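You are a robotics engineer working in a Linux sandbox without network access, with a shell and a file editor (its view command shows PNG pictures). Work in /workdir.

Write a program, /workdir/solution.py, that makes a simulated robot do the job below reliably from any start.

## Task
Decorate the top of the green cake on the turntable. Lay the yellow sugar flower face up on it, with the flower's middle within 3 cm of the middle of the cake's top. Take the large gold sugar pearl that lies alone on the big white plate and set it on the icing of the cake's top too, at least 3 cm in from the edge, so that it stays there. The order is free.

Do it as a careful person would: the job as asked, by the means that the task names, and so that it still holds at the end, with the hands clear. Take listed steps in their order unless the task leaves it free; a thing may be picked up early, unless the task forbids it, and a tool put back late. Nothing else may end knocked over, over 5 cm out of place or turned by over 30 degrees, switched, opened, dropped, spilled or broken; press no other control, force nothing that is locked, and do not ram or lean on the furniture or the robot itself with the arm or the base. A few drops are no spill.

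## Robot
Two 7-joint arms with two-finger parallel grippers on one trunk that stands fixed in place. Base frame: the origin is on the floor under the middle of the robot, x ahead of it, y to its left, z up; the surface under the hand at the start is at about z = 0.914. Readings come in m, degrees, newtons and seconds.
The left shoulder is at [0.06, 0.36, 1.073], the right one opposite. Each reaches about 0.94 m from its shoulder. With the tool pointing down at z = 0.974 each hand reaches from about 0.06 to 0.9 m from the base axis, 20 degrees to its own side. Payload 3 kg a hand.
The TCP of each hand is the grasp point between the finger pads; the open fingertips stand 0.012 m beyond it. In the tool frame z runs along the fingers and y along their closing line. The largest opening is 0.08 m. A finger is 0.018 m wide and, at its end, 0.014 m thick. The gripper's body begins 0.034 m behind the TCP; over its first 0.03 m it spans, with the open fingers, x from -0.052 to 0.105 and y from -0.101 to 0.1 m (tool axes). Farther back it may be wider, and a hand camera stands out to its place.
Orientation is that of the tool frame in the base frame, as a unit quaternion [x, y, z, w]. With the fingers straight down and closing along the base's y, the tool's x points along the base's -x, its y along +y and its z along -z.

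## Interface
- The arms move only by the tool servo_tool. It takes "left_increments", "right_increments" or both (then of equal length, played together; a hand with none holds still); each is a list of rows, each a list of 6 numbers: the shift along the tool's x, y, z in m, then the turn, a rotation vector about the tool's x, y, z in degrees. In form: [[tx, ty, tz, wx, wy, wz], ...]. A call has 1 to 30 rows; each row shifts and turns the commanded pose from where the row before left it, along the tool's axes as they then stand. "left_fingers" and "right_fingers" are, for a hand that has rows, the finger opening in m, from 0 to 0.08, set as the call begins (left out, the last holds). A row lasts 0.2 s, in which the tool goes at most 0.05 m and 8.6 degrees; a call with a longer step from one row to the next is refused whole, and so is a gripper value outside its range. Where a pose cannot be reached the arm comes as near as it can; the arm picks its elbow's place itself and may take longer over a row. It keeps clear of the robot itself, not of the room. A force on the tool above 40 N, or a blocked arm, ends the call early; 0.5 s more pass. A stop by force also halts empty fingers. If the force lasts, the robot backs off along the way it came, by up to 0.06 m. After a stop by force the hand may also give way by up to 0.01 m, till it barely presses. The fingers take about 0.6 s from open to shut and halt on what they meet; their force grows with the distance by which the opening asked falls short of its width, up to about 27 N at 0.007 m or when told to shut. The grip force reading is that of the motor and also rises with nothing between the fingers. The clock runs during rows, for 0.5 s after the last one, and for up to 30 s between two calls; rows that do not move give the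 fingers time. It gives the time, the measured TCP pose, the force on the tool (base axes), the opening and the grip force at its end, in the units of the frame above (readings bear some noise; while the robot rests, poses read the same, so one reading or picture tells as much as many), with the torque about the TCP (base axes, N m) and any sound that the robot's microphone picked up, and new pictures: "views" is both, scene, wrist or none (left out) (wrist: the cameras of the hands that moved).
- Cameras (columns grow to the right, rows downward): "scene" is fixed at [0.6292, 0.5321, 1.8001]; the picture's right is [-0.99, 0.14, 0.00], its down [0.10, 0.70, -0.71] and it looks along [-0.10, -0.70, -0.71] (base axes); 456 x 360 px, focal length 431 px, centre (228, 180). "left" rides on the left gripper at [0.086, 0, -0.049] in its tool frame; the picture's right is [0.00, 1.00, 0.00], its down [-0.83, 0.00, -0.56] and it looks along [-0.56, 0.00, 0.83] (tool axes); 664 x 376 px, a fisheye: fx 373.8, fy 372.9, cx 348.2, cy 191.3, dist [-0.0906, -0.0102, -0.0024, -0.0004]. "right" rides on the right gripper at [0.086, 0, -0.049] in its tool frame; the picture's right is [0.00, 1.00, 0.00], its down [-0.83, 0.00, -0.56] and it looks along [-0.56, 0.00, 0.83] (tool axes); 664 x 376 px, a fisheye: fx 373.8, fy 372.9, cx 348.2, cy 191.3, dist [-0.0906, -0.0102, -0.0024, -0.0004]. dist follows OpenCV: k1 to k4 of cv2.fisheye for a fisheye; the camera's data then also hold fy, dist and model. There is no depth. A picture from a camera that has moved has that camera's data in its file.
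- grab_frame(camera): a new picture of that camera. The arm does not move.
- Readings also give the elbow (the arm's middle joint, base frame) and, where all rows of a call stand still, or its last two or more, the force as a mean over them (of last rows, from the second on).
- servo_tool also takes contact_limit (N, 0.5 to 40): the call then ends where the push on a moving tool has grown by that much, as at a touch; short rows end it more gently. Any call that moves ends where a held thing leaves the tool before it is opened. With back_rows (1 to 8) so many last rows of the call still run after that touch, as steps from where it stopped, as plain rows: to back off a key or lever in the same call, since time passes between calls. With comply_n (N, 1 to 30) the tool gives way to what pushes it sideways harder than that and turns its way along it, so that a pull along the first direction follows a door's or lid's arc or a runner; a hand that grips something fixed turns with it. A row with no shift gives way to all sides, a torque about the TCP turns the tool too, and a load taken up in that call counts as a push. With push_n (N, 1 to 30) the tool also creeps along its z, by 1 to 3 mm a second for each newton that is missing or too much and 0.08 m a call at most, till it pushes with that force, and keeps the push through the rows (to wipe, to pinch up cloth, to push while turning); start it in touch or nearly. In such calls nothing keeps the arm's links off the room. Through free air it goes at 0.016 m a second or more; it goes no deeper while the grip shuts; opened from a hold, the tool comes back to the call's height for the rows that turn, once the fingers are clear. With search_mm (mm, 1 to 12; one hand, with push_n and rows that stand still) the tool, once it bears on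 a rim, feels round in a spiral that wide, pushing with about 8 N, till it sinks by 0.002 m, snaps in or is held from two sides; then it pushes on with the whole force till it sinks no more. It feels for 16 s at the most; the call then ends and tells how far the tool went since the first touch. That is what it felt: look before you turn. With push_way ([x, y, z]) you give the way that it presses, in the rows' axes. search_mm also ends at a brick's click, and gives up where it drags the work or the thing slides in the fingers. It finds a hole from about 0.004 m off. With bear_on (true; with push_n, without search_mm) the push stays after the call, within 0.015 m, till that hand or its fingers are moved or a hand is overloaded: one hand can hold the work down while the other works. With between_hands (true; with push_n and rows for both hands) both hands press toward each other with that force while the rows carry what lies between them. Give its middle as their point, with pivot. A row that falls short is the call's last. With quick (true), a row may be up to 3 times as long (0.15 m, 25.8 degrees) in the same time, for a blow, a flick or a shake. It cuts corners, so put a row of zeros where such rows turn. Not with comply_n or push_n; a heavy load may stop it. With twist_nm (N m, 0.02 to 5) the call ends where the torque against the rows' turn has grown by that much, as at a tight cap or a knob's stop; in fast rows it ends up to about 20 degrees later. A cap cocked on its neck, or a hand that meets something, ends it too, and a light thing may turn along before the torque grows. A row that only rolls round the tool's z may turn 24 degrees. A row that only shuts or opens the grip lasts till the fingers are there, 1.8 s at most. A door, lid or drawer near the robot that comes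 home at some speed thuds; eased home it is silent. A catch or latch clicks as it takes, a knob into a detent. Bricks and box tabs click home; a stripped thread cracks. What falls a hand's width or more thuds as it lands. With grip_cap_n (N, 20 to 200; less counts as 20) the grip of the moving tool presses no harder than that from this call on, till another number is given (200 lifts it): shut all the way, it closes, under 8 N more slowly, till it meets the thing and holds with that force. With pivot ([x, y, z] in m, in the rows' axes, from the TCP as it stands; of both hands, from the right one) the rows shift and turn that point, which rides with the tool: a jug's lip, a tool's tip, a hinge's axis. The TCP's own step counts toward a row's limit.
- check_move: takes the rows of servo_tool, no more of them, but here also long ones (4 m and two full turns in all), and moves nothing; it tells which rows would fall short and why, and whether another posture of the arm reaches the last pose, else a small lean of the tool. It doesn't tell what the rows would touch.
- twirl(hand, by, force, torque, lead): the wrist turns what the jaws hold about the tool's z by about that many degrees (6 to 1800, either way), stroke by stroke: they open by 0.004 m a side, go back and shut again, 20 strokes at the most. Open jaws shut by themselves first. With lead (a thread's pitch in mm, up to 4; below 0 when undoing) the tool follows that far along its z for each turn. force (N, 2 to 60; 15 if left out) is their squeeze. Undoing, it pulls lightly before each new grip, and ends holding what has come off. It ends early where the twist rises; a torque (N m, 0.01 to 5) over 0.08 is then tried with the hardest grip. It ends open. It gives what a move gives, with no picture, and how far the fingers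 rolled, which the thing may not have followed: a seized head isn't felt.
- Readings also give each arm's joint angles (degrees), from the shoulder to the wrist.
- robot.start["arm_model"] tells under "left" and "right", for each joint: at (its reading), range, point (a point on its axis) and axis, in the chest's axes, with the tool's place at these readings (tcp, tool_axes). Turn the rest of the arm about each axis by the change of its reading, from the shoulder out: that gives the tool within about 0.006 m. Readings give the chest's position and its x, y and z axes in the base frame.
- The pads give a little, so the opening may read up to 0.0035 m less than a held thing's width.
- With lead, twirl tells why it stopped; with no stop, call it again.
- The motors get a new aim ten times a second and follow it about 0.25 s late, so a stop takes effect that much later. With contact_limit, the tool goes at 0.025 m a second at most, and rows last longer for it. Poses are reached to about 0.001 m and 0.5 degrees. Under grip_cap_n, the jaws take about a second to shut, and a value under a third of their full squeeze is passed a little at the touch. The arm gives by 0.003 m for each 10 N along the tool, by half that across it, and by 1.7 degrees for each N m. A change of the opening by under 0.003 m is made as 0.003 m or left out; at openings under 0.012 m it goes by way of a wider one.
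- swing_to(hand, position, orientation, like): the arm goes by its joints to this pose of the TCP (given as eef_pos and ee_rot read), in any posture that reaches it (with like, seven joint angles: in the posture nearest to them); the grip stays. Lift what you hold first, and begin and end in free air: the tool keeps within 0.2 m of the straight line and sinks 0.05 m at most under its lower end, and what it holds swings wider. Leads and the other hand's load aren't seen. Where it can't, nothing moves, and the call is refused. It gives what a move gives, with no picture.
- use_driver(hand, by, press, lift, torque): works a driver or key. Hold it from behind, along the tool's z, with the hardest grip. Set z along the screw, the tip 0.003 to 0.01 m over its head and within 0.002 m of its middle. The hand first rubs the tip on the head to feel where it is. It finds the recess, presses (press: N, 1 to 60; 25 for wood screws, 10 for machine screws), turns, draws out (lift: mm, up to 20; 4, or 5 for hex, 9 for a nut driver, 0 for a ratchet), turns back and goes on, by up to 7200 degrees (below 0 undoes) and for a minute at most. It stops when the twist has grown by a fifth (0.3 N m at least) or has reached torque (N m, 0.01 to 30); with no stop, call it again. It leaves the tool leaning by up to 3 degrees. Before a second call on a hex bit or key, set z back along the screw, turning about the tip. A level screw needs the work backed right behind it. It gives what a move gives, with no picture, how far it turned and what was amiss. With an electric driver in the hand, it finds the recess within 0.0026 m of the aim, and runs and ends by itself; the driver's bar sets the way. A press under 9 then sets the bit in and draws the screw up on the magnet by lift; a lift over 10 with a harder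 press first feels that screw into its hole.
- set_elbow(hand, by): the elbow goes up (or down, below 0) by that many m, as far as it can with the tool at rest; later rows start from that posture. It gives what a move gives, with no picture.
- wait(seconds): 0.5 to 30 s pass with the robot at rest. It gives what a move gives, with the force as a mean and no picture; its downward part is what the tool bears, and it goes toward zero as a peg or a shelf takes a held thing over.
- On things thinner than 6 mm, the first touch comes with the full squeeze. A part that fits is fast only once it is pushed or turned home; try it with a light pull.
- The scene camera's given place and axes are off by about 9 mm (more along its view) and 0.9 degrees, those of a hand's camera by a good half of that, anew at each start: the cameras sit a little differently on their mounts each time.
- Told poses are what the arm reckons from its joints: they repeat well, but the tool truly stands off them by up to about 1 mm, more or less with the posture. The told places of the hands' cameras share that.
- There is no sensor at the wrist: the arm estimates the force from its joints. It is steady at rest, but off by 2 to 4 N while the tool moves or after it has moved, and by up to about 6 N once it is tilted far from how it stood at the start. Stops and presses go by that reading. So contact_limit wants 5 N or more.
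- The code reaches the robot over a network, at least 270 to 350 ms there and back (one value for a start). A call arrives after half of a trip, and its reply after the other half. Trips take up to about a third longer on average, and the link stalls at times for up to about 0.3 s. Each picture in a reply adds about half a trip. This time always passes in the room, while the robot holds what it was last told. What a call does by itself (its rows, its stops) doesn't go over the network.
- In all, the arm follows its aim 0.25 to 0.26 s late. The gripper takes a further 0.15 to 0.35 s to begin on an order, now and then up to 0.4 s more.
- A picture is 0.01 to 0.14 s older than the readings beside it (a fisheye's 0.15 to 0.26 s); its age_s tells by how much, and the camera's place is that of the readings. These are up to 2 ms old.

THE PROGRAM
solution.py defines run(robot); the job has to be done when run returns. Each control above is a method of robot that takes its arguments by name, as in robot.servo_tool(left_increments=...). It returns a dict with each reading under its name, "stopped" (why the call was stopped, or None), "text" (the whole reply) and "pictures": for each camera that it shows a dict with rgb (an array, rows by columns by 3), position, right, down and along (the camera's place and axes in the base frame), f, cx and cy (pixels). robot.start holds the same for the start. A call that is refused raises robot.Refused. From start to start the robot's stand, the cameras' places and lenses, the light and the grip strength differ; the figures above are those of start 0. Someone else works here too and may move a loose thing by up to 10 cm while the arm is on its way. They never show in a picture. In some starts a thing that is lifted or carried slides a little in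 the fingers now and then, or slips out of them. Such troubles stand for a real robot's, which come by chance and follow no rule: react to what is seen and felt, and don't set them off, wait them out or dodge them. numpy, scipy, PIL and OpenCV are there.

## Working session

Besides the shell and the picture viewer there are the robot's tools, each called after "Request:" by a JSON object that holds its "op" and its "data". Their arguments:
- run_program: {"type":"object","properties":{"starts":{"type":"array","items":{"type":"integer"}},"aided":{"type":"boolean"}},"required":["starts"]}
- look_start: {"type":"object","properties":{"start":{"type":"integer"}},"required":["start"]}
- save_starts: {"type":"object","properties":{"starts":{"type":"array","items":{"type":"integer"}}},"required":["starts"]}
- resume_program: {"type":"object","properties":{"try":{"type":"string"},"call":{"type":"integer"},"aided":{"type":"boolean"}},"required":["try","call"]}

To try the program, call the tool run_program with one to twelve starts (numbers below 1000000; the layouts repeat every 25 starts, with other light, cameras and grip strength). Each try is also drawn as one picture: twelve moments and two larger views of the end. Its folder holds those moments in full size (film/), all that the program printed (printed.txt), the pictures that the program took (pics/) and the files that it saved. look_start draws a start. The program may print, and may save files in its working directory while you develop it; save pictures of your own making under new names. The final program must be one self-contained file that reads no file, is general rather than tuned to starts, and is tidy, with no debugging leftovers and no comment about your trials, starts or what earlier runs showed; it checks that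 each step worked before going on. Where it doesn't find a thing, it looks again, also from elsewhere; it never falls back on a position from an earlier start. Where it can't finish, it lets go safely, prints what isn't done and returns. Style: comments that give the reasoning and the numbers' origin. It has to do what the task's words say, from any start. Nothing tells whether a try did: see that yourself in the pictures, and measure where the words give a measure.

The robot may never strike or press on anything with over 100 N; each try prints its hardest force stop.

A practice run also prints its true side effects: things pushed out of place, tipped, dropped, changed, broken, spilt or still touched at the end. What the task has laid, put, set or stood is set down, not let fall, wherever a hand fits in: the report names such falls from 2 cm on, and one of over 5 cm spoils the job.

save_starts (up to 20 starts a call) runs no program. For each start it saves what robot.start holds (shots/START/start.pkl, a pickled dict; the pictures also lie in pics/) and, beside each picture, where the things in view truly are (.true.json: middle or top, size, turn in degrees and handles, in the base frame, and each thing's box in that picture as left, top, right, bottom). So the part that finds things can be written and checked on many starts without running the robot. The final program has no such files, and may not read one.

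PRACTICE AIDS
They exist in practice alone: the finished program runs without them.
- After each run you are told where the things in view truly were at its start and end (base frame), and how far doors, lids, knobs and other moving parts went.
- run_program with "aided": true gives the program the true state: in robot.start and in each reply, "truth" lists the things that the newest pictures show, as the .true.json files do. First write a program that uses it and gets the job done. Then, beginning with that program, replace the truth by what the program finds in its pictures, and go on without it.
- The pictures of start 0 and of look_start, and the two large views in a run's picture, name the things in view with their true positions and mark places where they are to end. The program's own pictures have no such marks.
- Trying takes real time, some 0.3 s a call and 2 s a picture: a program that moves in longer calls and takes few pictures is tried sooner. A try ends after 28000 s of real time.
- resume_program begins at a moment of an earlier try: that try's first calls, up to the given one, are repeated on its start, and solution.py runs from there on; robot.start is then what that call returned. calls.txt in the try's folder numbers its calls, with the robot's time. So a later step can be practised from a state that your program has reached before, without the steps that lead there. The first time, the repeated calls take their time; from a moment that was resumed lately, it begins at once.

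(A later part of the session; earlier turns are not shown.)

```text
   .71 t=101.5 [0.7367, -0.164, 1.2186] F=[0.5, -0.9, 1.4] w=0.013 g=6.3  
   .72 t=102.8 [0.7362, -0.1642, 1.218] F=[0.4, 0.1, 1.1] w=0.013 g=6.5  
   .73 t=104.0 [0.7362, -0.1642, 1.217] F=[1.0, 0.3, 1.1] w=0.013 g=6.7  
   .74 t=105.2 [0.7364, -0.1641, 1.2158] F=[0.7, 0.6, 1.2] w=0.013 g=6.6  
   .75 t=106.5 [0.7361, -0.1643, 1.2149] F=[0.4, 0.5, 0.2] w=0.013 g=6.7  
   .76 t=107.7 [0.7361, -0.1644, 1.215] F=[0.4, 0.5, 0.1] w=0.013 g=7.3  
   .77 t=108.9 [0.7361, -0.1644, 1.214] F=[1.4, -0.4, 0.4] w=0.013 g=7.6  
   .78 t=110.1 [0.7359, -0.1642, 1.2128] F=[0.2, -0.2, -0.3] w=0.013 g=6.8  
   .79 t=111.3 [0.7358, -0.1642, 1.2124] F=[-0.4, -0.2, 2.3] w=0.013 g=6.9  
touch pearl -1.0 [0.9, 0.4, 1.6, 1.4, 1.1, 1.1, 1.2, 0.2, 0.1, 0.4, -0.3, 2.3]
   .80 t=112.7 [0.7358, -0.164, 1.2129] F=[-0.7, 1.1, 0.8] w=0.026 g=0.0  
   .81 t=113.7 [0.7358, -0.164, 1.2129] F=[-0.8, 1.1, 0.7] w=0.026 g=0.1  
   .82 t=115.3 [0.729, -0.1637, 1.2335] F=[0.2, -0.9, 0.3] w=0.026 g=0.0  
   .83 t=117.0 [0.6599, -0.1472, 1.3352] F=[1.2, 0.3, 0.0] w=0.026 g=0.1  
   pic 18 right
   TRUTH large gold pearl ([0.735, -0.164, 1.204], -129.0, 5)
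placed (array([ 0.7364, -0.1651,  1.2053]), np.float64(0.006733854259540415))

start 9: the program ran to its end; ended at 120 s after 83 calls; force stops 0; side effects: none; picture: runs/008_start9/film.png
truly, at the start (base frame, m): yellow sugar flower middle [0.54, -0.1, 0.918], turned -90.0 degrees; cake top top [0.835, -0.146, 1.197], turned -90.0 degrees; large gold pearl middle [0.51, 0.11, 0.927], turned -90.0 degrees
truly, at the end (base frame, m): yellow sugar flower middle [0.822, -0.146, 1.202], turned -125.0 degrees; cake top top [0.835, -0.146, 1.197], turned -89.0 degrees; large gold pearl middle [0.788, -0.164, 1.204], turned -127.0 degrees; green cake middle [0.835, -0.146, 1.122], turned -89.0 degrees; cake board middle [0.832, -0.149, 1.045], turned -89.0 degrees; turntable platter middle [0.831, -0.155, 1.037], turned to 1.0 degrees (shut 0.0, open 360.0); cake turntable middle [0.831, -0.155, 0.968], turned -90.0 degrees; third wall cupboard cupboard door middle [0.83, -0.138, 1.746], turned to 0.0 degrees (shut 0.0, open 94.0); small paint bowl middle [0.678, 0.03, 0.937], turned -90.0 degrees; pink icing comb middle [0.63, -0.25, 0.915], turned -90.0 degrees
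truly, parts that move: turntable platter turns from 0 (shut) to 360 (open) degrees: 0 at the start, 0 to 1.2 on the way, 1 at the end; wooden paint brush bristles turns from 0 (shut) to 55 (open) degrees: 0.3 at the start, 0.3 to 0.3 on the way, 0.3 at the end; third wall cupboard cupboard door turns from 0 (shut) to 94 (open) degrees: 0 at the start, 0 to 0 on the way, 0 at the end; wide black brush bristles turns from 0 (shut) to 55 (open) degrees: 0.4 at the start, 0.4 to 0.4 on the way, 0.4 at the end; fine red brush bristles turns from 0 (shut) to 55 (open) degrees: 0.3 at the start, 0.3 to 0.3 on the way, 0.3 at the end; top tool cabinet drawer slides from 0 (shut) to 475 (open) mm: 0 at the start, 0 to 0 on the way, 0 at the end
ri [0.5087 0.1097 0.9283] 0.0002 yaw 36 14.0
   .55 t=79.8 [0.5073, 0.1083, 0.9441] F=[2.7, 0.8, 0.2] w=0.0344 g=0.1  
   .56 t=81.4 [0.5083, 0.1095, 0.937] F=[3.1, 3.0, 0.7] w=0.0344 g=0.0  
   .57 t=82.8 [0.5083, 0.1096, 0.937] F=[2.9, 2.9, -0.4] w=0.0144 g=0.1  
   .58 t=84.3 [0.5082, 0.1096, 0.937] F=[2.9, 2.9, -0.4] w=0.0128 g=9.3  
   .59 t=85.4 [0.5082, 0.1096, 0.937] F=[3.0, 2.9, -0.4] w=0.0128 g=8.5  
   pic 15 right
   TRUTH large gold pearl ([0.509, 0.111, 0.927], -90.0, 6)
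   .61 t=88.0 [0.4955, 0.0993, 1.0036] F=[3.2, 0.9, -0.5] w=0.0128 g=9.1  
   .62 t=90.7 [0.4949, 0.0987, 1.2179] F=[2.9, 0.6, -0.2] w=0.0128 g=8.3  
   .63 t=93.7 [0.6361, -0.1452, 1.2368] F=[3.2, 1.8, -0.1] w=0.0128 g=8.6  
   pic 16 right
   TRUTH large gold pearl ([0.639, -0.145, 1.227], -126.0, 8)
recheck Cake(top=array([ 0.8311, -0.1458,  1.1969]), radius=np.float64(0.10232097828629055))
room 0.023523483989931742
   .65 t=97.4 [0.7853, -0.1646, 1.2297] F=[2.0, 0.8, -0.1] w=0.0128 g=8.1  
   pic 17 right
   TRUTH large gold pearl ([0.788, -0.164, 1.22], -126.0, 8)
   .67 t=99.8 [0.7858, -0.1641, 1.2209] F=[2.5, 2.0, 1.6] w=0.0128 g=8.5  
   .68 t=101.1 [0.7859, -0.1642, 1.2199] F=[3.2, 1.7, 1.0] w=0.0128 g=8.9  
   .69 t=102.4 [0.786, -0.1641, 1.219] F=[3.7, 1.7, 1.1] w=0.0128 g=8.5  
   .70 t=103.6 [0.7859, -0.164, 1.2178] F=[2.5, 1.5, 1.1] w=0.0128 g=9.0  
   .71 t=104.9 [0.7859, -0.1638, 1.2178] F=[2.4, 1.5, 1.0] w=0.0128 g=9.0  
   .72 t=106.1 [0.786, -0.1639, 1.217] F=[1.5, 2.1, 1.2] w=0.0128 g=8.5  
   .73 t=107.3 [0.7859, -0.1639, 1.2157] F=[2.5, 1.8, 1.0] w=0.0128 g=9.0  
   .74 t=108.5 [0.786, -0.164, 1.2149] F=[2.4, 1.3, 1.5] w=0.0128 g=8.3  
   .75 t=109.9 [0.7861, -0.164, 1.214] F=[2.9, 0.4, 1.0] w=0.0128 g=8.2  
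   .76 t=111.2 [0.7859, -0.1638, 1.2131] F=[3.4, 0.3, 1.6] w=0.0128 g=8.9  
   .77 t=112.5 [0.786, -0.1638, 1.2125] F=[3.8, 0.1, 2.3] w=0.0128 g=8.5  
   .78 t=113.7 [0.7859, -0.1638, 1.2125] F=[4.4, 0.3, 2.6] w=0.0128 g=8.6  
touch pearl 0.1 [1.0, 1.1, 1.1, 1.0, 1.2, 1.0, 1.5, 1.0, 1.6, 2.3, 2.6]
   .79 t=115.3 [0.7859, -0.1637, 1.2124] F=[2.9, 0.3, 0.1] w=0.0258 g=0.1  
   .80 t=116.3 [0.7859, -0.1637, 1.2125] F=[2.9, 0.3, 0.2] w=0.0258 g=0.1  
   .81 t=118.0 [0.7784, -0.1638, 1.2336] F=[3.2, 1.5, -0.2] w=0.0258 g=0.1  
   .82 t=119.7 [0.7102, -0.1456, 1.3333] F=[3.3, 1.9, 0.1] w=0.0258 g=0.0  
   pic 18 right
   TRUTH large gold pearl ([0.788, -0.164, 1.204], -127.0, 6)
placed (array([ 0.7872, -0.1631,  1.2039]), np.float64(0.006900833451251568))

start 10: the program ran to its end; ended at 115 s after 80 calls; force stops 0; side effects: none; picture: runs/008_start10/film.png
truly, at the start (base frame, m): yellow sugar flower middle [0.54, -0.15, 0.918], turned -90.0 degrees; cake top top [0.835, -0.197, 1.197], turned -90.0 degrees; large gold pearl middle [0.51, 0.06, 0.927], turned -90.0 degrees
truly, at the end (base frame, m): yellow sugar flower middle [0.821, -0.195, 1.202], turned -88.0 degrees; cake top top [0.835, -0.196, 1.197], turned -88.0 degrees; large gold pearl middle [0.786, -0.213, 1.204], turned -124.0 degrees; green cake middle [0.835, -0.196, 1.122], turned -88.0 degrees; cake board middle [0.832, -0.199, 1.045], turned -88.0 degrees; turntable platter middle [0.831, -0.205, 1.037], turned to 2.2 degrees (shut 0.0, open 360.0); cake turntable middle [0.831, -0.205, 0.968], turned -90.0 degrees; third wall cupboard cupboard door middle [0.83, -0.189, 1.746], turned to 0.0 degrees (shut 0.0, open 94.0); small paint bowl middle [0.678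, -0.021, 0.937], turned -90.0 degrees; pink icing comb middle [0.63, -0.3, 0.915], turned -90.0 degrees
truly, parts that move: turntable platter turns from 0 (shut) to 360 (open) degrees: 0 at the start, 0 to 3.3 on the way, 2.2 at the end; wooden paint brush bristles turns from 0 (shut) to 55 (open) degrees: 0.3 at the start, 0.3 to 0.3 on the way, 0.3 at the end; third wall cupboard cupboard door turns from 0 (shut) to 94 (open) degrees: 0 at the start, 0 to 0 on the way, 0 at the end; wide black brush bristles turns from 0 (shut) to 55 (open) degrees: 0.4 at the start, 0.4 to 0.4 on the way, 0.4 at the end; fine red brush bristles turns from 0 (shut) to 55 (open) degrees: 0.3 at the start, 0.3 to 0.3 on the way, 0.3 at the end; top tool cabinet drawer slides from 0 (shut) to 475 (open) mm: 0 at the start, 0 to 0 on the way, 0 at the end

   .53 t=75.2 [0.5013, 0.0555, 0.9736] F=[-0.6, -0.8, 1.0] w=0.0341 g=0.1  
   pic 14 right
pearl far [0.5097 0.0608 0.9263] 0.0068 0 near [0.51   0.061  0.9263] 0.0068 0 tri [0.5094 0.0606 0.9269] 0.0 yaw 33 14.0
   .55 t=77.5 [0.508, 0.0604, 0.9432] F=[0.3, -1.4, 0.9] w=0.0341 g=0.1  
   .56 t=79.2 [0.5085, 0.0604, 0.9351] F=[-0.3, -1.1, 1.2] w=0.0341 g=0.1  
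   .57 t=80.6 [0.5086, 0.0602, 0.9351] F=[-0.7, -0.9, 1.1] w=0.0142 g=0.1  
   .58 t=82.2 [0.5086, 0.0602, 0.9351] F=[-0.8, -0.9, 0.9] w=0.0131 g=8.0  
   .59 t=83.2 [0.5086, 0.0602, 0.9351] F=[-0.7, -0.7, 1.0] w=0.0131 g=7.8  
   pic 15 right
   TRUTH large gold pearl ([0.509, 0.061, 0.927], -90.0, 1)
   .61 t=85.7 [0.495, 0.0511, 1.0019] F=[0.4, -0.4, -0.6] w=0.0131 g=8.1  
   .62 t=88.4 [0.4952, 0.0519, 1.2159] F=[-0.3, -0.8, 0.3] w=0.0131 g=7.8  
   .63 t=91.4 [0.6341, -0.1961, 1.2367] F=[-0.1, 1.1, 0.7] w=0.0131 g=8.2  
   pic 16 right
   TRUTH large gold pearl ([0.636, -0.195, 1.229], -123.0, 5)
recheck Cake(top=array([ 0.8286, -0.1946,  1.1954]), radius=np.float64(0.10111222202758699))
room 0.023877447553257665
   .65 t=94.9 [0.7841, -0.2128, 1.2292] F=[-0.9, -1.1, -0.4] w=0.0131 g=8.2  
   pic 17 right
   TRUTH large gold pearl ([0.786, -0.212, 1.221], -123.0, 5)
   .67 t=97.2 [0.7842, -0.2125, 1.218] F=[0.3, -0.5, 0.5] w=0.013 g=7.8  
   .68 t=98.4 [0.784, -0.2125, 1.217] F=[-0.5, -0.5, 1.5] w=0.013 g=8.4  
   .69 t=99.6 [0.784, -0.2128, 1.2161] F=[-0.4, 0.2, 1.2] w=0.013 g=7.7  
   .70 t=100.8 [0.784, -0.2125, 1.2151] F=[-0.5, -0.4, 1.2] w=0.013 g=8.0  
   .71 t=102.0 [0.7841, -0.2127, 1.214] F=[0.0, 0.4, 1.6] w=0.013 g=8.2  
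   .72 t=103.2 [0.7842, -0.2125, 1.213] F=[0.8, 0.0, 2.6] w=0.013 g=7.7  
   .73 t=104.5 [0.7841, -0.2126, 1.2121] F=[0.7, -0.3, 2.2] w=0.013 g=8.3  
   .74 t=105.8 [0.7841, -0.2126, 1.212] F=[0.7, -0.5, 2.2] w=0.013 g=7.9  
   .75 t=107.7 [0.7842, -0.2134, 1.2106] F=[-1.0, -1.2, 4.4] w=0.0131 g=7.5  
touch pearl 0.1 [1.5, 1.2, 1.2, 1.6, 2.6, 2.2, 2.2, 4.4]
   .76 t=109.3 [0.7841, -0.2134, 1.2107] F=[0.6, -1.3, 3.2] w=0.0262 g=0.1  
   .77 t=110.4 [0.7841, -0.2134, 1.2107] F=[0.4, -1.3, 2.8] w=0.026 g=0.1  
   .78 t=112.0 [0.7769, -0.213, 1.2318] F=[0.8, 0.3, 0.9] w=0.0262 g=0.1  
   .79 t=114.4 [0.7085, -0.1955, 1.3337] F=[-0.1, -1.1, -0.3] w=0.0262 g=0.2  
   pic 18 right
   TRUTH cake top ([0.835, -0.196, 1.197], -88.0, None)
   TRUTH large gold pearl ([0.786, -0.213, 1.204], -124.0, 5)
placed (array([ 0.7859, -0.2114,  1.2024]), np.float64(0.006839243914750946))

start 11: the program ran to its end; ended at 122 s after 84 calls; force stops 0; side effects: none; picture: runs/008_start11/film.png
truly, at the start (base frame, m): yellow sugar flower middle [0.49, -0.15, 0.918], turned -90.0 degrees; cake top top [0.785, -0.197, 1.197], turned -90.0 degrees; large gold pearl middle [0.46, 0.06, 0.927], turned -90.0 degrees; green cake middle [0.785, -0.197, 1.122], turned -90.0 degrees; side plate middle [0.46, 0.06, 0.924], turned -90.0 degrees
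truly, at the end (base frame, m): yellow sugar flower middle [0.772, -0.197, 1.201], turned -89.0 degrees; cake top top [0.785, -0.197, 1.197], turned -89.0 degrees; large gold pearl middle [0.739, -0.214, 1.204], turned -125.0 degrees; green cake middle [0.785, -0.197, 1.122], turned -89.0 degrees; cake board middle [0.782, -0.199, 1.045], turned -89.0 degrees; turntable platter middle [0.781, -0.205, 1.037], turned to 0.6 degrees (shut 0.0, open 360.0); cake turntable middle [0.781, -0.205, 0.968], turned -90.0 degrees; third wall cupboard cupboard door middle [0.78, -0.189, 1.746], turned to 0.0 degrees (shut 0.0, open 94.0); small paint bowl middle [0.628, -0.021, 0.937], turned -90.0 degrees; pink icing comb middle [0.58, -0.3, 0.915], turned -90.0 degrees
truly, parts that move: turntable platter turns from 0 (shut) to 360 (open) degrees: 0 at the start, 0 to 0.6 on the way, 0.6 at the end; third wall cupboard cupboard door turns from 0 (shut) to 94 (open) degrees: 0 at the start, 0 to 0 on the way, 0 at the end; wide black brush bristles turns from 0 (shut) to 55 (open) degrees: 0.4 at the start, 0.4 to 0.4 on the way, 0.4 at the end; fine red brush bristles turns from 0 (shut) to 55 (open) degrees: 0.3 at the start, 0.3 to 0.3 on the way, 0.3 at the end; wooden paint brush bristles turns from 0 (shut) to 55 (open) degrees: 0.3 at the start, 0.3 to 0.3 on the way, 0.3 at the end; top tool cabinet drawer slides from 0 (shut) to 475 (open) mm: 0 at the start, 0 to 0 on the way, 0 at the end
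=81.4 [0.46, 0.0574, 0.9427] F=[-0.5, -1.5, -0.3] w=0.0336 g=0.0  
   .57 t=83.0 [0.4617, 0.0593, 0.9354] F=[-1.4, 0.7, 0.0] w=0.0336 g=0.1  
   .58 t=84.5 [0.4617, 0.0592, 0.9354] F=[-1.3, 0.6, 0.0] w=0.0146 g=0.0  
   .59 t=86.1 [0.4617, 0.0592, 0.9354] F=[-1.4, 0.6, 0.0] w=0.013 g=10.1  
   .60 t=87.1 [0.4617, 0.0592, 0.9354] F=[-1.5, 0.6, 0.1] w=0.013 g=9.8  
   pic 15 right
   TRUTH large gold pearl ([0.461, 0.059, 0.927], -90.0, 7)
   .62 t=89.7 [0.4479, 0.0495, 1.0032] F=[-2.7, -0.2, -1.9] w=0.013 g=9.6  
   .63 t=92.4 [0.448, 0.0487, 1.2172] F=[-1.5, 0.1, -1.0] w=0.013 g=9.7  
   .64 t=95.5 [0.5874, -0.1974, 1.235] F=[-1.7, 0.5, -1.4] w=0.0128 g=10.2  
   pic 16 right
   TRUTH large gold pearl ([0.587, -0.197, 1.227], -125.0, 8)
recheck Cake(top=array([ 0.7823, -0.1969,  1.1969]), radius=np.float64(0.10207010758539156))
room 0.0234070483977105
   .66 t=99.1 [0.7387, -0.2139, 1.2309] F=[-2.4, -0.1, -1.2] w=0.0128 g=10.1  
   pic 17 right
   TRUTH large gold pearl ([0.739, -0.214, 1.223], -125.0, 8)
   .68 t=101.4 [0.7389, -0.2138, 1.2207] F=[0.4, -0.1, 0.3] w=0.0128 g=10.0  
   .69 t=102.7 [0.7384, -0.2149, 1.2196] F=[0.5, -0.9, -0.4] w=0.0128 g=10.3  
   .70 t=104.0 [0.739, -0.2138, 1.2187] F=[-0.5, 0.0, -1.0] w=0.0128 g=9.6  
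   .71 t=105.2 [0.7387, -0.2139, 1.2176] F=[-0.1, 0.1, 0.2] w=0.0128 g=10.7  
   .72 t=106.5 [0.7385, -0.214, 1.2167] F=[-0.1, 0.0, -0.2] w=0.0128 g=9.9  
   .73 t=107.8 [0.7388, -0.2138, 1.2159] F=[0.0, 0.2, -0.3] w=0.0128 g=10.4  
   .74 t=109.0 [0.7388, -0.2138, 1.216] F=[0.0, 0.2, -0.2] w=0.0128 g=10.7  
   .75 t=110.3 [0.7387, -0.2141, 1.2146] F=[-0.2, 0.0, -0.3] w=0.0128 g=10.1  
   .76 t=111.5 [0.7386, -0.2139, 1.2137] F=[-0.7, 0.0, -0.6] w=0.0128 g=9.7  
   .77 t=112.8 [0.7388, -0.2141, 1.2126] F=[-0.5, -0.3, -0.2] w=0.0128 g=10.6  
   .78 t=114.0 [0.7387, -0.214, 1.2123] F=[-1.5, 0.2, 0.6] w=0.0128 g=10.1  
   .79 t=115.3 [0.7388, -0.214, 1.2116] F=[-1.5, 0.1, 1.8] w=0.0128 g=10.1  
touch pearl -0.6 [-0.4, -1.0, 0.2, -0.2, -0.3, -0.2, -0.3, -0.6, -0.2, 0.6, 1.8]
   .80 t=117.0 [0.7387, -0.214, 1.2118] F=[-2.4, 0.5, 1.2] w=0.0258 g=0.1  
   .81 t=118.0 [0.7387, -0.214, 1.2118] F=[-2.2, 0.5, 0.9] w=0.0258 g=0.1  
   .82 t=119.7 [0.7312, -0.2143, 1.2332] F=[-1.1, 0.6, -1.5] w=0.0258 g=0.1  
   .83 t=121.4 [0.6615, -0.1966, 1.3337] F=[-2.6, 0.1, 0.0] w=0.0258 g=0.1  
   pic 18 right
   TRUTH large gold pearl ([0.739, -0.214, 1.204], -125.0, 6)
placed (array([ 0.7397, -0.2149,  1.2039]), np.float64(0.007148763913275873))

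start 12: the program ran to its end; ended at 123 s after 87 calls; force stops 0; side effects: none; picture: runs/008_start12/film.png
truly, at the start (base frame, m): yellow sugar flower middle [0.49, -0.1, 0.918], turned -90.0 degrees; cake top top [0.785, -0.147, 1.197], turned -90.0 degrees
truly, at the end (base frame, m): yellow sugar flower middle [0.771, -0.147, 1.202], turned -82.0 degrees; cake top top [0.785, -0.147, 1.197], turned -90.0 degrees; large gold pearl middle [0.737, -0.165, 1.204], turned -129.0 degrees; green cake middle [0.785, -0.147, 1.122], turned -90.0 degrees; cake board middle [0.782, -0.149, 1.045], turned -90.0 degrees; turntable platter middle [0.781, -0.155, 1.037], turned to 0.5 degrees (shut 0.0, open 360.0); cake turntable middle [0.781, -0.155, 0.968], turned -90.0 degrees; third wall cupboard cupboard door middle [0.78, -0.139, 1.746], turned to 0.0 degrees (shut 0.0, open 94.0); small paint bowl middle [0.628, 0.029, 0.937], turned -90.0 degrees; pink icing comb middle [0.58, -0.25, 0.915], turned -90.0 degrees
truly, parts that move: turntable platter turns from 0 (shut) to 360 (open) degrees: 0 at the start, 0 to 0.5 on the way, 0.5 at the end; wooden paint brush bristles turns from 0 (shut) to 55 (open) degrees: 0.3 at the start, 0.3 to 0.3 on the way, 0.3 at the end; third wall cupboard cupboard door turns from 0 (shut) to 94 (open) degrees: 0 at the start, 0 to 0 on the way, 0 at the end; wide black brush bristles turns from 0 (shut) to 55 (open) degrees: 0.4 at the start, 0.4 to 0.4 on the way, 0.4 at the end; fine red brush bristles turns from 0 (shut) to 55 (open) degrees: 0.3 at the start, 0.3 to 0.3 on the way, 0.3 at the end; top tool cabinet drawer slides from 0 (shut) to 475 (open) mm: 0 at the start, 0 to 0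 on the way, 0 at the end
[1.3, 1.3, -0.4] w=0.0437 g=0.1  
   pic 17 right
   TRUTH yellow sugar flower ([0.771, -0.147, 1.202], -82.0, 8)
placed (array([ 0.7759, -0.149 ,  1.2017]), np.float64(0.016511060184912118))
   .60 t=84.2 [0.4463, 0.0902, 1.043] F=[1.4, -0.5, 0.2] w=0.0437 g=0.2  
   pic 18 right
   .63 t=86.9 [0.4546, 0.1018, 0.9727] F=[0.1, -0.1, 1.8] w=0.0335 g=0.0  
   pic 19 right
pearl far [0.4619 0.1082 0.9262] 0.0069 0 near [0.4623 0.1087 0.9262] 0.0069 0 tri [0.4616 0.1079 0.927 ] 0.0001 yaw 39 14.0
   .65 t=89.3 [0.4601, 0.1066, 0.9431] F=[0.0, -0.1, 1.0] w=0.0335 g=0.1  
   .66 t=91.0 [0.4611, 0.1073, 0.9352] F=[1.5, -1.8, -0.9] w=0.0335 g=0.0  
   .67 t=92.4 [0.4611, 0.1072, 0.9351] F=[1.7, -1.7, -0.9] w=0.0144 g=0.0  
   .68 t=94.0 [0.4611, 0.1072, 0.9351] F=[1.7, -1.7, -0.7] w=0.0133 g=5.5  
   .69 t=95.1 [0.4611, 0.1072, 0.9351] F=[1.7, -1.8, -0.7] w=0.0133 g=5.9  
   pic 20 right
   TRUTH large gold pearl ([0.462, 0.108, 0.927], -90.0, 0)
   .71 t=97.7 [0.4486, 0.0974, 1.0033] F=[0.1, 0.1, 0.1] w=0.0133 g=6.0  
   .72 t=100.4 [0.4481, 0.096, 1.2156] F=[2.2, -1.0, -1.5] w=0.0129 g=5.5  
   .73 t=103.6 [0.5867, -0.148, 1.2343] F=[-0.4, -1.3, 0.0] w=0.0129 g=5.6  
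   pic 21 right
   TRUTH large gold pearl ([0.589, -0.147, 1.224], -129.0, 5)
recheck Cake(top=array([ 0.7823, -0.1478,  1.1957]), radius=np.float64(0.10194721500507678))
room 0.0235377778907431
   .75 t=107.2 [0.7375, -0.1646, 1.2291] F=[1.5, 0.3, -0.4] w=0.0129 g=5.5  
   pic 22 right
   TRUTH large gold pearl ([0.739, -0.165, 1.219], -129.0, 5)
   .77 t=109.7 [0.7356, -0.1658, 1.2195] F=[1.5, -0.7, 0.2] w=0.0129 g=5.7  
   .78 t=111.0 [0.7358, -0.1655, 1.2181] F=[0.8, -0.5, -0.2] w=0.0129 g=5.7  
   .79 t=112.2 [0.7357, -0.1655, 1.2172] F=[1.1, 0.3, 0.0] w=0.0129 g=5.5  
   .80 t=113.5 [0.7355, -0.1656, 1.2162] F=[1.2, 0.5, -0.2] w=0.0129 g=5.7  
   .81 t=114.8 [0.7356, -0.1654, 1.2152] F=[1.1, 0.4, 0.5] w=0.0129 g=5.2  
   .82 t=116.1 [0.7357, -0.1655, 1.2144] F=[0.9, 0.0, 1.4] w=0.0129 g=5.0  
touch pearl 3.7 [-0.2, 0.0, -0.2, 0.5, 1.4]
   .83 t=117.7 [0.7356, -0.1651, 1.2151] F=[0.4, -0.7, 0.0] w=0.0261 g=0.0  
   .84 t=118.8 [0.7355, -0.1651, 1.2152] F=[0.4, -0.6, 0.1] w=0.0261 g=0.1  
   .85 t=120.5 [0.7284, -0.1656, 1.2362] F=[1.8, -0.9, -2.2] w=0.0261 g=0.0  
   .86 t=122.4 [0.6604, -0.1477, 1.3333] F=[0.3, -1.8, -2.4] w=0.0261 g=0.0  
   pic 23 right
   TRUTH large gold pearl ([0.737, -0.165, 1.204], -129.0, 5)
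placed (array([ 0.7389, -0.1669,  1.2027]), np.float64(0.006673163189008258))

start 13: the program ran to its end; ended at 110 s after 79 calls; force stops 0; side effects: none; picture: runs/008_start13/film.png
truly, at the start (base frame, m): yellow sugar flower middle [0.49, -0.1, 0.918], turned -90.0 degrees; cake top top [0.785, -0.146, 1.197], turned -90.0 degrees; large gold pearl middle [0.46, 0.11, 0.927], turned -90.0 degrees
truly, at the end (base frame, m): yellow sugar flower middle [0.771, -0.147, 1.202], turned -125.0 degrees; cake top top [0.785, -0.146, 1.197], turned -89.0 degrees; large gold pearl middle [0.737, -0.164, 1.204], turned -130.0 degrees; green cake middle [0.785, -0.146, 1.122], turned -89.0 degrees; cake board middle [0.782, -0.149, 1.045], turned -89.0 degrees; turntable platter middle [0.781, -0.155, 1.037], turned to 0.6 degrees (shut 0.0, open 360.0); cake turntable middle [0.781, -0.155, 0.968], turned -90.0 degrees; third wall cupboard cupboard door middle [0.78, -0.138, 1.746], turned to 0.0 degrees (shut 0.0, open 94.0); small paint bowl middle [0.628, 0.03, 0.937], turned -90.0 degrees; pink icing comb middle [0.58, -0.25, 0.915], turned -90.0 degrees
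truly, parts that move: turntable platter turns from 0 (shut) to 360 (open) degrees: 0 at the start, 0 to 0.7 on the way, 0.6 at the end; wooden paint brush bristles turns from 0 (shut) to 55 (open) degrees: 0.3 at the start, 0.3 to 0.3 on the way, 0.3 at the end; third wall cupboard cupboard door turns from 0 (shut) to 94 (open) degrees: 0 at the start, 0 to 0 on the way, 0 at the end; wide black brush bristles turns from 0 (shut) to 55 (open) degrees: 0.4 at the start, 0.4 to 0.4 on the way, 0.4 at the end; fine red brush bristles turns from 0 (shut) to 55 (open) degrees: 0.3 at the start, 0.3 to 0.3 on the way, 0.3 at the end; top tool cabinet drawer slides from 0 (shut) to 475 (open) mm: 0 at the start, 0 to 0 on the way, 0 at the end
746] F=[-0.8, -0.4, 1.4] w=0.0335 g=0.1  
   pic 14 right
pearl far [0.4614 0.1104 0.9272] 0.0068 0 near [0.463  0.1108 0.9272] 0.0069 0 tri [0.4605 0.109  0.9294] 0.0002 yaw 40 14.0
   .53 t=73.4 [0.4592, 0.1083, 0.9457] F=[0.4, -0.9, 1.3] w=0.0335 g=0.1  
   .54 t=75.0 [0.4607, 0.1085, 0.9369] F=[-0.5, -0.1, 0.1] w=0.0335 g=0.1  
   .55 t=76.4 [0.4608, 0.1085, 0.937] F=[-0.5, -0.1, 0.0] w=0.0144 g=0.1  
   .56 t=77.9 [0.4608, 0.1085, 0.937] F=[-0.5, -0.1, 0.1] w=0.0126 g=9.7  
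   .57 t=78.9 [0.4608, 0.1085, 0.937] F=[-0.5, -0.1, 0.0] w=0.0126 g=9.8  
   pic 15 right
   TRUTH large gold pearl ([0.461, 0.109, 0.927], -90.0, 7)
   .59 t=81.3 [0.4468, 0.0989, 1.0057] F=[0.4, -0.4, 1.0] w=0.0126 g=9.1  
   .60 t=84.0 [0.4464, 0.0978, 1.2158] F=[0.3, -0.4, 0.6] w=0.0126 g=9.5  
   .61 t=87.0 [0.587, -0.1462, 1.2355] F=[-0.7, 0.2, 0.1] w=0.0126 g=9.7  
   pic 16 right
   TRUTH large gold pearl ([0.588, -0.145, 1.225], -130.0, 9)
recheck Cake(top=array([ 0.781 , -0.1454,  1.1959]), radius=np.float64(0.10191909658229512))
room 0.023363078460231113
   .63 t=90.4 [0.7365, -0.1637, 1.2279] F=[0.1, 0.1, 0.4] w=0.0126 g=9.8  
   pic 17 right
   TRUTH large gold pearl ([0.737, -0.163, 1.219], -130.0, 9)
   .65 t=92.7 [0.7361, -0.1643, 1.2191] F=[-0.3, -0.1, 0.8] w=0.0126 g=9.4  
   .66 t=93.9 [0.7362, -0.1643, 1.2184] F=[-0.7, 0.2, 0.9] w=0.0126 g=9.9  
   .67 t=95.1 [0.736, -0.1643, 1.2171] F=[-0.2, 0.1, 1.3] w=0.0126 g=10.0  
   .68 t=96.2 [0.7362, -0.1643, 1.2163] F=[-0.3, -0.1, 1.0] w=0.0126 g=9.7  
   .69 t=97.4 [0.7362, -0.1646, 1.2153] F=[0.3, 0.5, 1.1] w=0.0126 g=9.5  
   .70 t=98.6 [0.7362, -0.1644, 1.2148] F=[-0.2, 0.7, 1.2] w=0.0126 g=10.0  
   .71 t=99.8 [0.7361, -0.1642, 1.2138] F=[-0.3, 0.5, 1.2] w=0.0126 g=10.0  
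   .72 t=101.0 [0.7359, -0.1643, 1.2132] F=[-0.2, 0.6, 1.6] w=0.0126 g=9.6  
   .73 t=102.2 [0.736, -0.1644, 1.2125] F=[0.0, 0.5, 2.5] w=0.0126 g=10.1  
   .74 t=103.4 [0.7359, -0.1644, 1.2124] F=[0.3, 0.5, 4.3] w=0.0126 g=10.2  
touch pearl 2.0 [0.9, 1.3, 1.0, 1.1, 1.2, 1.2, 1.6, 2.5, 4.3]
   .75 t=105.2 [0.7359, -0.1644, 1.2124] F=[-0.4, 0.7, 1.5] w=0.0256 g=0.1  
   .76 t=106.2 [0.7359, -0.1644, 1.2125] F=[-0.4, 0.7, 1.4] w=0.0256 g=0.1  
   .77 t=107.8 [0.7294, -0.1641, 1.2324] F=[0.2, -0.4, -0.9] w=0.0256 g=0.2  
   .78 t=109.5 [0.66, -0.1454, 1.334] F=[-0.1, 0.2, 0.3] w=0.0256 g=0.0  
   pic 18 right
   TRUTH large gold pearl ([0.737, -0.164, 1.204], -130.0, 7)
placed (array([ 0.7391, -0.1637,  1.2029]), np.float64(0.0068838335945076365))

start 14: the program ran to its end; ended at 129 s after 93 calls; force stops 0; side effects: none; picture: runs/008_start14/film.png
truly, at the start (base frame, m): yellow sugar flower middle [0.49, -0.1, 0.918], turned -90.0 degrees; cake top top [0.785, -0.147, 1.197], turned -90.0 degrees; large gold pearl middle [0.46, 0.11, 0.927], turned -90.0 degrees
truly, at the end (base frame, m): yellow sugar flower middle [0.77, -0.145, 1.201], turned -134.0 degrees; cake top top [0.785, -0.147, 1.197], turned -90.0 degrees; large gold pearl middle [0.737, -0.164, 1.204], turned -129.0 degrees; green cake middle [0.785, -0.147, 1.122], turned -90.0 degrees; cake board middle [0.782, -0.149, 1.045], turned -90.0 degrees; turntable platter middle [0.781, -0.155, 1.037], turned to 0.5 degrees (shut 0.0, open 360.0); cake turntable middle [0.781, -0.155, 0.968], turned -90.0 degrees; third wall cupboard cupboard door middle [0.78, -0.139, 1.746], turned to 0.0 degrees (shut 0.0, open 94.0); small paint bowl middle [0.628, 0.029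, 0.937], turned -90.0 degrees; pink icing comb middle [0.58, -0.25, 0.915], turned -90.0 degrees
truly, parts that move: turntable platter turns from 0 (shut) to 360 (open) degrees: 0 at the start, 0 to 0.5 on the way, 0.5 at the end; wooden paint brush bristles turns from 0 (shut) to 55 (open) degrees: 0.3 at the start, 0.3 to 0.3 on the way, 0.3 at the end; third wall cupboard cupboard door turns from 0 (shut) to 94 (open) degrees: 0 at the start, 0 to 0 on the way, 0 at the end; wide black brush bristles turns from 0 (shut) to 55 (open) degrees: 0.4 at the start, 0.4 to 0.4 on the way, 0.4 at the end; fine red brush bristles turns from 0 (shut) to 55 (open) degrees: 0.3 at the start, 0.3 to 0.3 on the way, 0.3 at the end; top tool cabinet drawer slides from 0 (shut) to 475 (open) mm: 0 at the start, 0 to 0 on the way, 0 at the end; left base cupboard door turns from 0 (shut) to 108 (open) degrees: 0 at the start, 0 to 0 on the way, 0 at the end
 far [0.4598 0.1099 0.927 ] 0.0068 0 near [0.4602 0.1098 0.927 ] 0.0069 0 tri [0.4597 0.1095 0.9275] 0.0002 yaw 40 14.0
   .67 t=90.6 [0.4577, 0.1084, 0.9434] F=[-0.4, 0.8, 1.7] w=0.0337 g=0.1  
   .68 t=92.3 [0.4602, 0.1097, 0.9359] F=[0.4, 0.7, 1.8] w=0.0337 g=0.1  
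   .69 t=93.7 [0.4599, 0.1092, 0.9355] F=[0.8, 0.5, 1.5] w=0.0145 g=0.1  
   .70 t=95.3 [0.4599, 0.1092, 0.9355] F=[0.8, 0.5, 1.6] w=0.0129 g=8.9  
   .71 t=96.4 [0.4599, 0.1092, 0.9355] F=[0.8, 0.4, 1.6] w=0.0129 g=8.9  
   pic 20 right
   TRUTH large gold pearl ([0.46, 0.11, 0.927], -90.0, 1)
   .73 t=99.0 [0.4469, 0.0984, 1.0032] F=[1.7, -1.8, 0.3] w=0.0129 g=8.9  
   .74 t=101.7 [0.4468, 0.0994, 1.2182] F=[0.1, -0.6, 0.4] w=0.0129 g=8.7  
   .75 t=104.8 [0.5854, -0.1466, 1.2365] F=[-0.2, 1.5, 0.9] w=0.0129 g=8.7  
   pic 21 right
   TRUTH large gold pearl ([0.586, -0.146, 1.227], -130.0, 5)
recheck Cake(top=array([ 0.7806, -0.1457,  1.1972]), radius=np.float64(0.1017544539621878))
room 0.023284144578944305
   .77 t=108.5 [0.7349, -0.1637, 1.2303] F=[-0.4, -0.7, 1.3] w=0.0129 g=8.6  
   pic 22 right
   TRUTH large gold pearl ([0.736, -0.163, 1.221], -129.0, 5)
   .79 t=110.9 [0.7357, -0.1645, 1.2198] F=[0.0, 0.5, 1.8] w=0.0129 g=8.8  
   .80 t=112.1 [0.7353, -0.1645, 1.2188] F=[0.4, 0.3, 2.4] w=0.0129 g=9.3  
   .81 t=113.4 [0.7356, -0.1643, 1.218] F=[-0.2, 0.0, 2.4] w=0.0129 g=9.0  
   .82 t=114.6 [0.7355, -0.1644, 1.2169] F=[-0.2, -0.1, 2.8] w=0.0129 g=8.9  
   .83 t=115.9 [0.7355, -0.1644, 1.217] F=[-0.2, -0.2, 2.9] w=0.0129 g=8.9  
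   .84 t=117.1 [0.7354, -0.1645, 1.2159] F=[-0.5, -0.6, 2.7] w=0.0129 g=8.6  
   .85 t=118.4 [0.7353, -0.1644, 1.2149] F=[-0.2, -0.3, 2.7] w=0.0129 g=9.4  
   .86 t=119.7 [0.7353, -0.1644, 1.214] F=[0.1, -0.7, 3.1] w=0.0129 g=8.7  
   .87 t=121.0 [0.7353, -0.1644, 1.2133] F=[0.1, -0.3, 4.1] w=0.0129 g=8.4  
   .88 t=122.2 [0.7352, -0.1644, 1.2132] F=[-0.4, -0.4, 7.0] w=0.0129 g=8.9  
touch pearl 1.1 [2.4, 2.4, 2.8, 2.9, 2.7, 2.7, 3.1, 4.1, 7.0]
   .89 t=123.7 [0.7352, -0.1643, 1.2131] F=[-0.4, -0.7, 2.6] w=0.0257 g=0.1  
   .90 t=124.8 [0.7352, -0.1643, 1.2132] F=[-0.4, -0.7, 2.6] w=0.0257 g=0.0  
   .91 t=126.4 [0.7289, -0.1644, 1.2341] F=[-0.3, -1.3, 0.5] w=0.0257 g=0.1  
   .92 t=128.1 [0.6581, -0.1462, 1.3341] F=[1.5, -1.9, 1.9] w=0.0257 g=0.0  
   pic 23 right
   TRUTH cake top ([0.785, -0.147, 1.197], -90.0, None)
   TRUTH large gold pearl ([0.737, -0.164, 1.204], -129.0, 4)
placed (array([ 0.7366, -0.1636,  1.2042]), np.float64(0.006670229876519022))

start 15: the program ran to its end; ended at 115 s after 79 calls; force stops 0; side effects: none; picture: runs/008_start15/film.png
truly, at the start (base frame, m): yellow sugar flower middle [0.49, -0.1, 0.918], turned -90.0 degrees; cake top top [0.785, -0.147, 1.197], turned -90.0 degrees; large gold pearl middle [0.46, 0.11, 0.927], turned -90.0 degrees
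truly, at the end (base frame, m): yellow sugar flower middle [0.772, -0.146, 1.202], turned -123.0 degrees; cake top top [0.785, -0.146, 1.197], turned -88.0 degrees; large gold pearl middle [0.737, -0.165, 1.204], turned -128.0 degrees; green cake middle [0.785, -0.146, 1.122], turned -88.0 degrees; cake board middle [0.782, -0.149, 1.045], turned -88.0 degrees; turntable platter middle [0.781, -0.155, 1.037], turned to 2.1 degrees (shut 0.0, open 360.0); cake turntable middle [0.781, -0.155, 0.968], turned -90.0 degrees; third wall cupboard cupboard door middle [0.78, -0.139, 1.746], turned to 0.0 degrees (shut 0.0, open 94.0); small paint bowl middle [0.628, 0.029, 0.937], turned -90.0 degrees; pink icing comb middle [0.58, -0.25, 0.915], turned -90.0 degrees
truly, parts that move: turntable platter turns from 0 (shut) to 360 (open) degrees: 0 at the start, 0 to 2.1 on the way, 2.1 at the end; wooden paint brush bristles turns from 0 (shut) to 55 (open) degrees: 0.3 at the start, 0.3 to 0.3 on the way, 0.3 at the end; third wall cupboard cupboard door turns from 0 (shut) to 94 (open) degrees: 0 at the start, 0 to 0 on the way, 0 at the end; wide black brush bristles turns from 0 (shut) to 55 (open) degrees: 0.4 at the start, 0.4 to 0.4 on the way, 0.4 at the end; fine red brush bristles turns from 0 (shut) to 55 (open) degrees: 0.3 at the start, 0.3 to 0.3 on the way, 0.3 at the end; top tool cabinet drawer slides from 0 (shut) to 475 (open) mm: 0 at the start, 0 to 0 on the way, 0 at the end
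96 0.9264] 0.0069 0 tri [0.4607 0.1094 0.9266] 0.0001 yaw 40 14.0
   .53 t=76.9 [0.4587, 0.1086, 0.9423] F=[0.7, 0.9, 1.3] w=0.0338 g=0.1  
   .54 t=78.6 [0.4606, 0.1087, 0.935] F=[-1.0, 0.6, 1.6] w=0.0338 g=0.1  
   .55 t=80.0 [0.4606, 0.1087, 0.935] F=[-0.7, 0.6, 1.5] w=0.0148 g=0.1  
   .56 t=81.6 [0.4607, 0.1086, 0.935] F=[-0.8, 0.6, 1.5] w=0.0129 g=9.1  
   .57 t=82.6 [0.4607, 0.1086, 0.935] F=[-0.7, 0.5, 1.7] w=0.0129 g=9.7  
   pic 15 right
   TRUTH large gold pearl ([0.461, 0.109, 0.927], -90.0, 3)
   .59 t=85.2 [0.4477, 0.0991, 1.003] F=[1.0, 1.2, -1.4] w=0.0129 g=9.3  
   .60 t=87.9 [0.4465, 0.0978, 1.2154] F=[0.2, 0.1, -0.2] w=0.0129 g=9.5  
   .61 t=90.9 [0.5863, -0.1466, 1.2347] F=[0.0, 1.4, -0.4] w=0.0129 g=9.3  
   pic 16 right
   TRUTH large gold pearl ([0.587, -0.146, 1.227], -129.0, 6)
recheck Cake(top=array([ 0.7812, -0.1466,  1.1954]), radius=np.float64(0.10193119648174767))
room 0.022984549571699826
   .63 t=94.6 [0.7368, -0.1657, 1.2286] F=[-0.3, 1.2, -0.3] w=0.0129 g=9.5  
   pic 17 right
   TRUTH large gold pearl ([0.738, -0.165, 1.221], -130.0, 6)
   .65 t=97.0 [0.7366, -0.1655, 1.218] F=[-1.6, 1.1, 1.1] w=0.0129 g=9.3  
   .66 t=98.3 [0.7366, -0.1655, 1.2172] F=[-1.1, 1.7, 1.1] w=0.0129 g=9.1  
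   .67 t=99.5 [0.7366, -0.1655, 1.2173] F=[-1.2, 1.6, 0.9] w=0.0129 g=9.0  
   .68 t=100.8 [0.7368, -0.1656, 1.2163] F=[-0.7, 2.3, 1.0] w=0.0129 g=9.8  
   .69 t=102.0 [0.7368, -0.1656, 1.2154] F=[-0.2, 1.7, 0.6] w=0.0129 g=9.9  
   .70 t=103.3 [0.7357, -0.1656, 1.2146] F=[-0.1, 1.3, 0.3] w=0.0129 g=9.2  
   .71 t=104.5 [0.7357, -0.1658, 1.2134] F=[-0.2, 1.5, 0.3] w=0.0129 g=9.3  
   .72 t=105.8 [0.7358, -0.1647, 1.2123] F=[-0.2, 1.2, 0.1] w=0.0129 g=9.5  
   .73 t=107.0 [0.7357, -0.1648, 1.2118] F=[-0.5, 1.0, 1.4] w=0.0129 g=8.8  
   .74 t=108.3 [0.7357, -0.1648, 1.2118] F=[0.4, 1.2, 2.2] w=0.0129 g=9.2  
touch pearl 1.1 [1.1, 0.9, 1.0, 0.6, 0.3, 0.3, 0.1, 1.4, 2.2]
   .75 t=109.7 [0.7357, -0.1657, 1.2117] F=[-0.5, 1.0, 0.4] w=0.0258 g=0.1  
   .76 t=110.7 [0.7357, -0.1656, 1.2118] F=[-0.3, 1.1, 0.3] w=0.0258 g=0.0  
   .77 t=112.4 [0.7287, -0.1653, 1.233] F=[-0.8, 0.5, 0.0] w=0.0258 g=0.1  
   .78 t=114.0 [0.6606, -0.1458, 1.3331] F=[0.1, 0.6, -1.6] w=0.0258 g=0.0  
   pic 18 right
   TRUTH yellow sugar flower ([0.772, -0.146, 1.202], -123.0, 5)
   TRUTH cake top ([0.785, -0.146, 1.197], -88.0, None)
   TRUTH large gold pearl ([0.737, -0.165, 1.204], -128.0, 6)
placed (array([ 0.7385, -0.1658,  1.2024]), np.float64(0.006828796929634622))

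start 16: the program ran to its end; ended at 146 s after 101 calls; force stops 0; side effects: none; picture: runs/008_start16/film.png
truly, at the start (base frame, m): yellow sugar flower middle [0.49, -0.1, 0.918], turned -90.0 degrees; cake top top [0.785, -0.147, 1.197], turned -90.0 degrees
truly, at the end (base frame, m): yellow sugar flower middle [0.767, -0.145, 1.201], turned -90.0 degrees; cake top top [0.785, -0.147, 1.197], turned -89.0 degrees; large gold pearl middle [0.733, -0.162, 1.204], turned -129.0 degrees; green cake middle [0.785, -0.147, 1.122], turned -89.0 degrees; cake board middle [0.782, -0.149, 1.045], turned -89.0 degrees; turntable platter middle [0.781, -0.155, 1.037], turned to 0.7 degrees (shut 0.0, open 360.0); cake turntable middle [0.781, -0.155, 0.968], turned -90.0 degrees; third wall cupboard cupboard door middle [0.78, -0.139, 1.746], turned to 0.0 degrees (shut 0.0, open 94.0); small paint bowl middle [0.628, 0.029, 0.937], turned -90.0 degrees; pink icing comb middle [0.58, -0.25, 0.915], turned -90.0 degrees
truly, parts that move: turntable platter turns from 0 (shut) to 360 (open) degrees: 0 at the start, 0 to 0.8 on the way, 0.7 at the end; wooden paint brush bristles turns from 0 (shut) to 55 (open) degrees: 0.3 at the start, 0.3 to 0.3 on the way, 0.3 at the end; third wall cupboard cupboard door turns from 0 (shut) to 94 (open) degrees: 0 at the start, 0 to 0 on the way, 0 at the end; wide black brush bristles turns from 0 (shut) to 55 (open) degrees: 0.4 at the start, 0.4 to 0.4 on the way, 0.4 at the end; fine red brush bristles turns from 0 (shut) to 55 (open) degrees: 0.3 at the start, 0.3 to 0.3 on the way, 0.3 at the end; top tool cabinet drawer slides from 0 (shut) to 475 (open) mm: 0 at the start, 0 to 0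 on the way, 0 at the end
1 g=0.0  
   .74 t=106.0 [0.4603, 0.1112, 0.9364] F=[-1.4, -0.3, 1.1] w=0.0139 g=0.2  
   .75 t=107.7 [0.4603, 0.1112, 0.9365] F=[-1.4, -0.4, 1.1] w=0.013 g=7.4  
   .76 t=108.7 [0.4603, 0.1112, 0.9365] F=[-1.4, -0.3, 1.1] w=0.013 g=7.1  
   pic 20 right
   TRUTH large gold pearl ([0.459, 0.111, 0.927], -90.0, 1)
   .78 t=111.4 [0.4488, 0.1002, 1.0046] F=[-0.8, -0.2, -0.4] w=0.013 g=6.7  
   .79 t=114.1 [0.4483, 0.1007, 1.2189] F=[-0.8, -1.7, -0.8] w=0.013 g=6.5  
   .80 t=117.4 [0.5853, -0.1446, 1.2393] F=[-2.0, -0.6, 0.1] w=0.013 g=6.6  
   pic 21 right
   TRUTH large gold pearl ([0.585, -0.144, 1.23], -129.0, 5)
recheck Cake(top=array([ 0.7793, -0.1452,  1.1989]), radius=np.float64(0.10133869835040736))
room 0.02413079771541952
   .82 t=121.1 [0.7337, -0.1632, 1.231] F=[-2.1, -0.3, 0.1] w=0.013 g=6.6  
   pic 22 right
   TRUTH large gold pearl ([0.733, -0.163, 1.222], -129.0, 5)
   .84 t=123.7 [0.7336, -0.1624, 1.2228] F=[-0.3, -0.8, -0.3] w=0.013 g=6.6  
   .85 t=125.0 [0.7336, -0.1626, 1.2218] F=[-0.8, -0.2, -0.2] w=0.013 g=6.4  
   .86 t=126.3 [0.7335, -0.1627, 1.221] F=[-0.6, -0.5, 0.3] w=0.013 g=6.2  
   .87 t=127.6 [0.7338, -0.1624, 1.2201] F=[-0.8, -0.5, 0.4] w=0.013 g=6.9  
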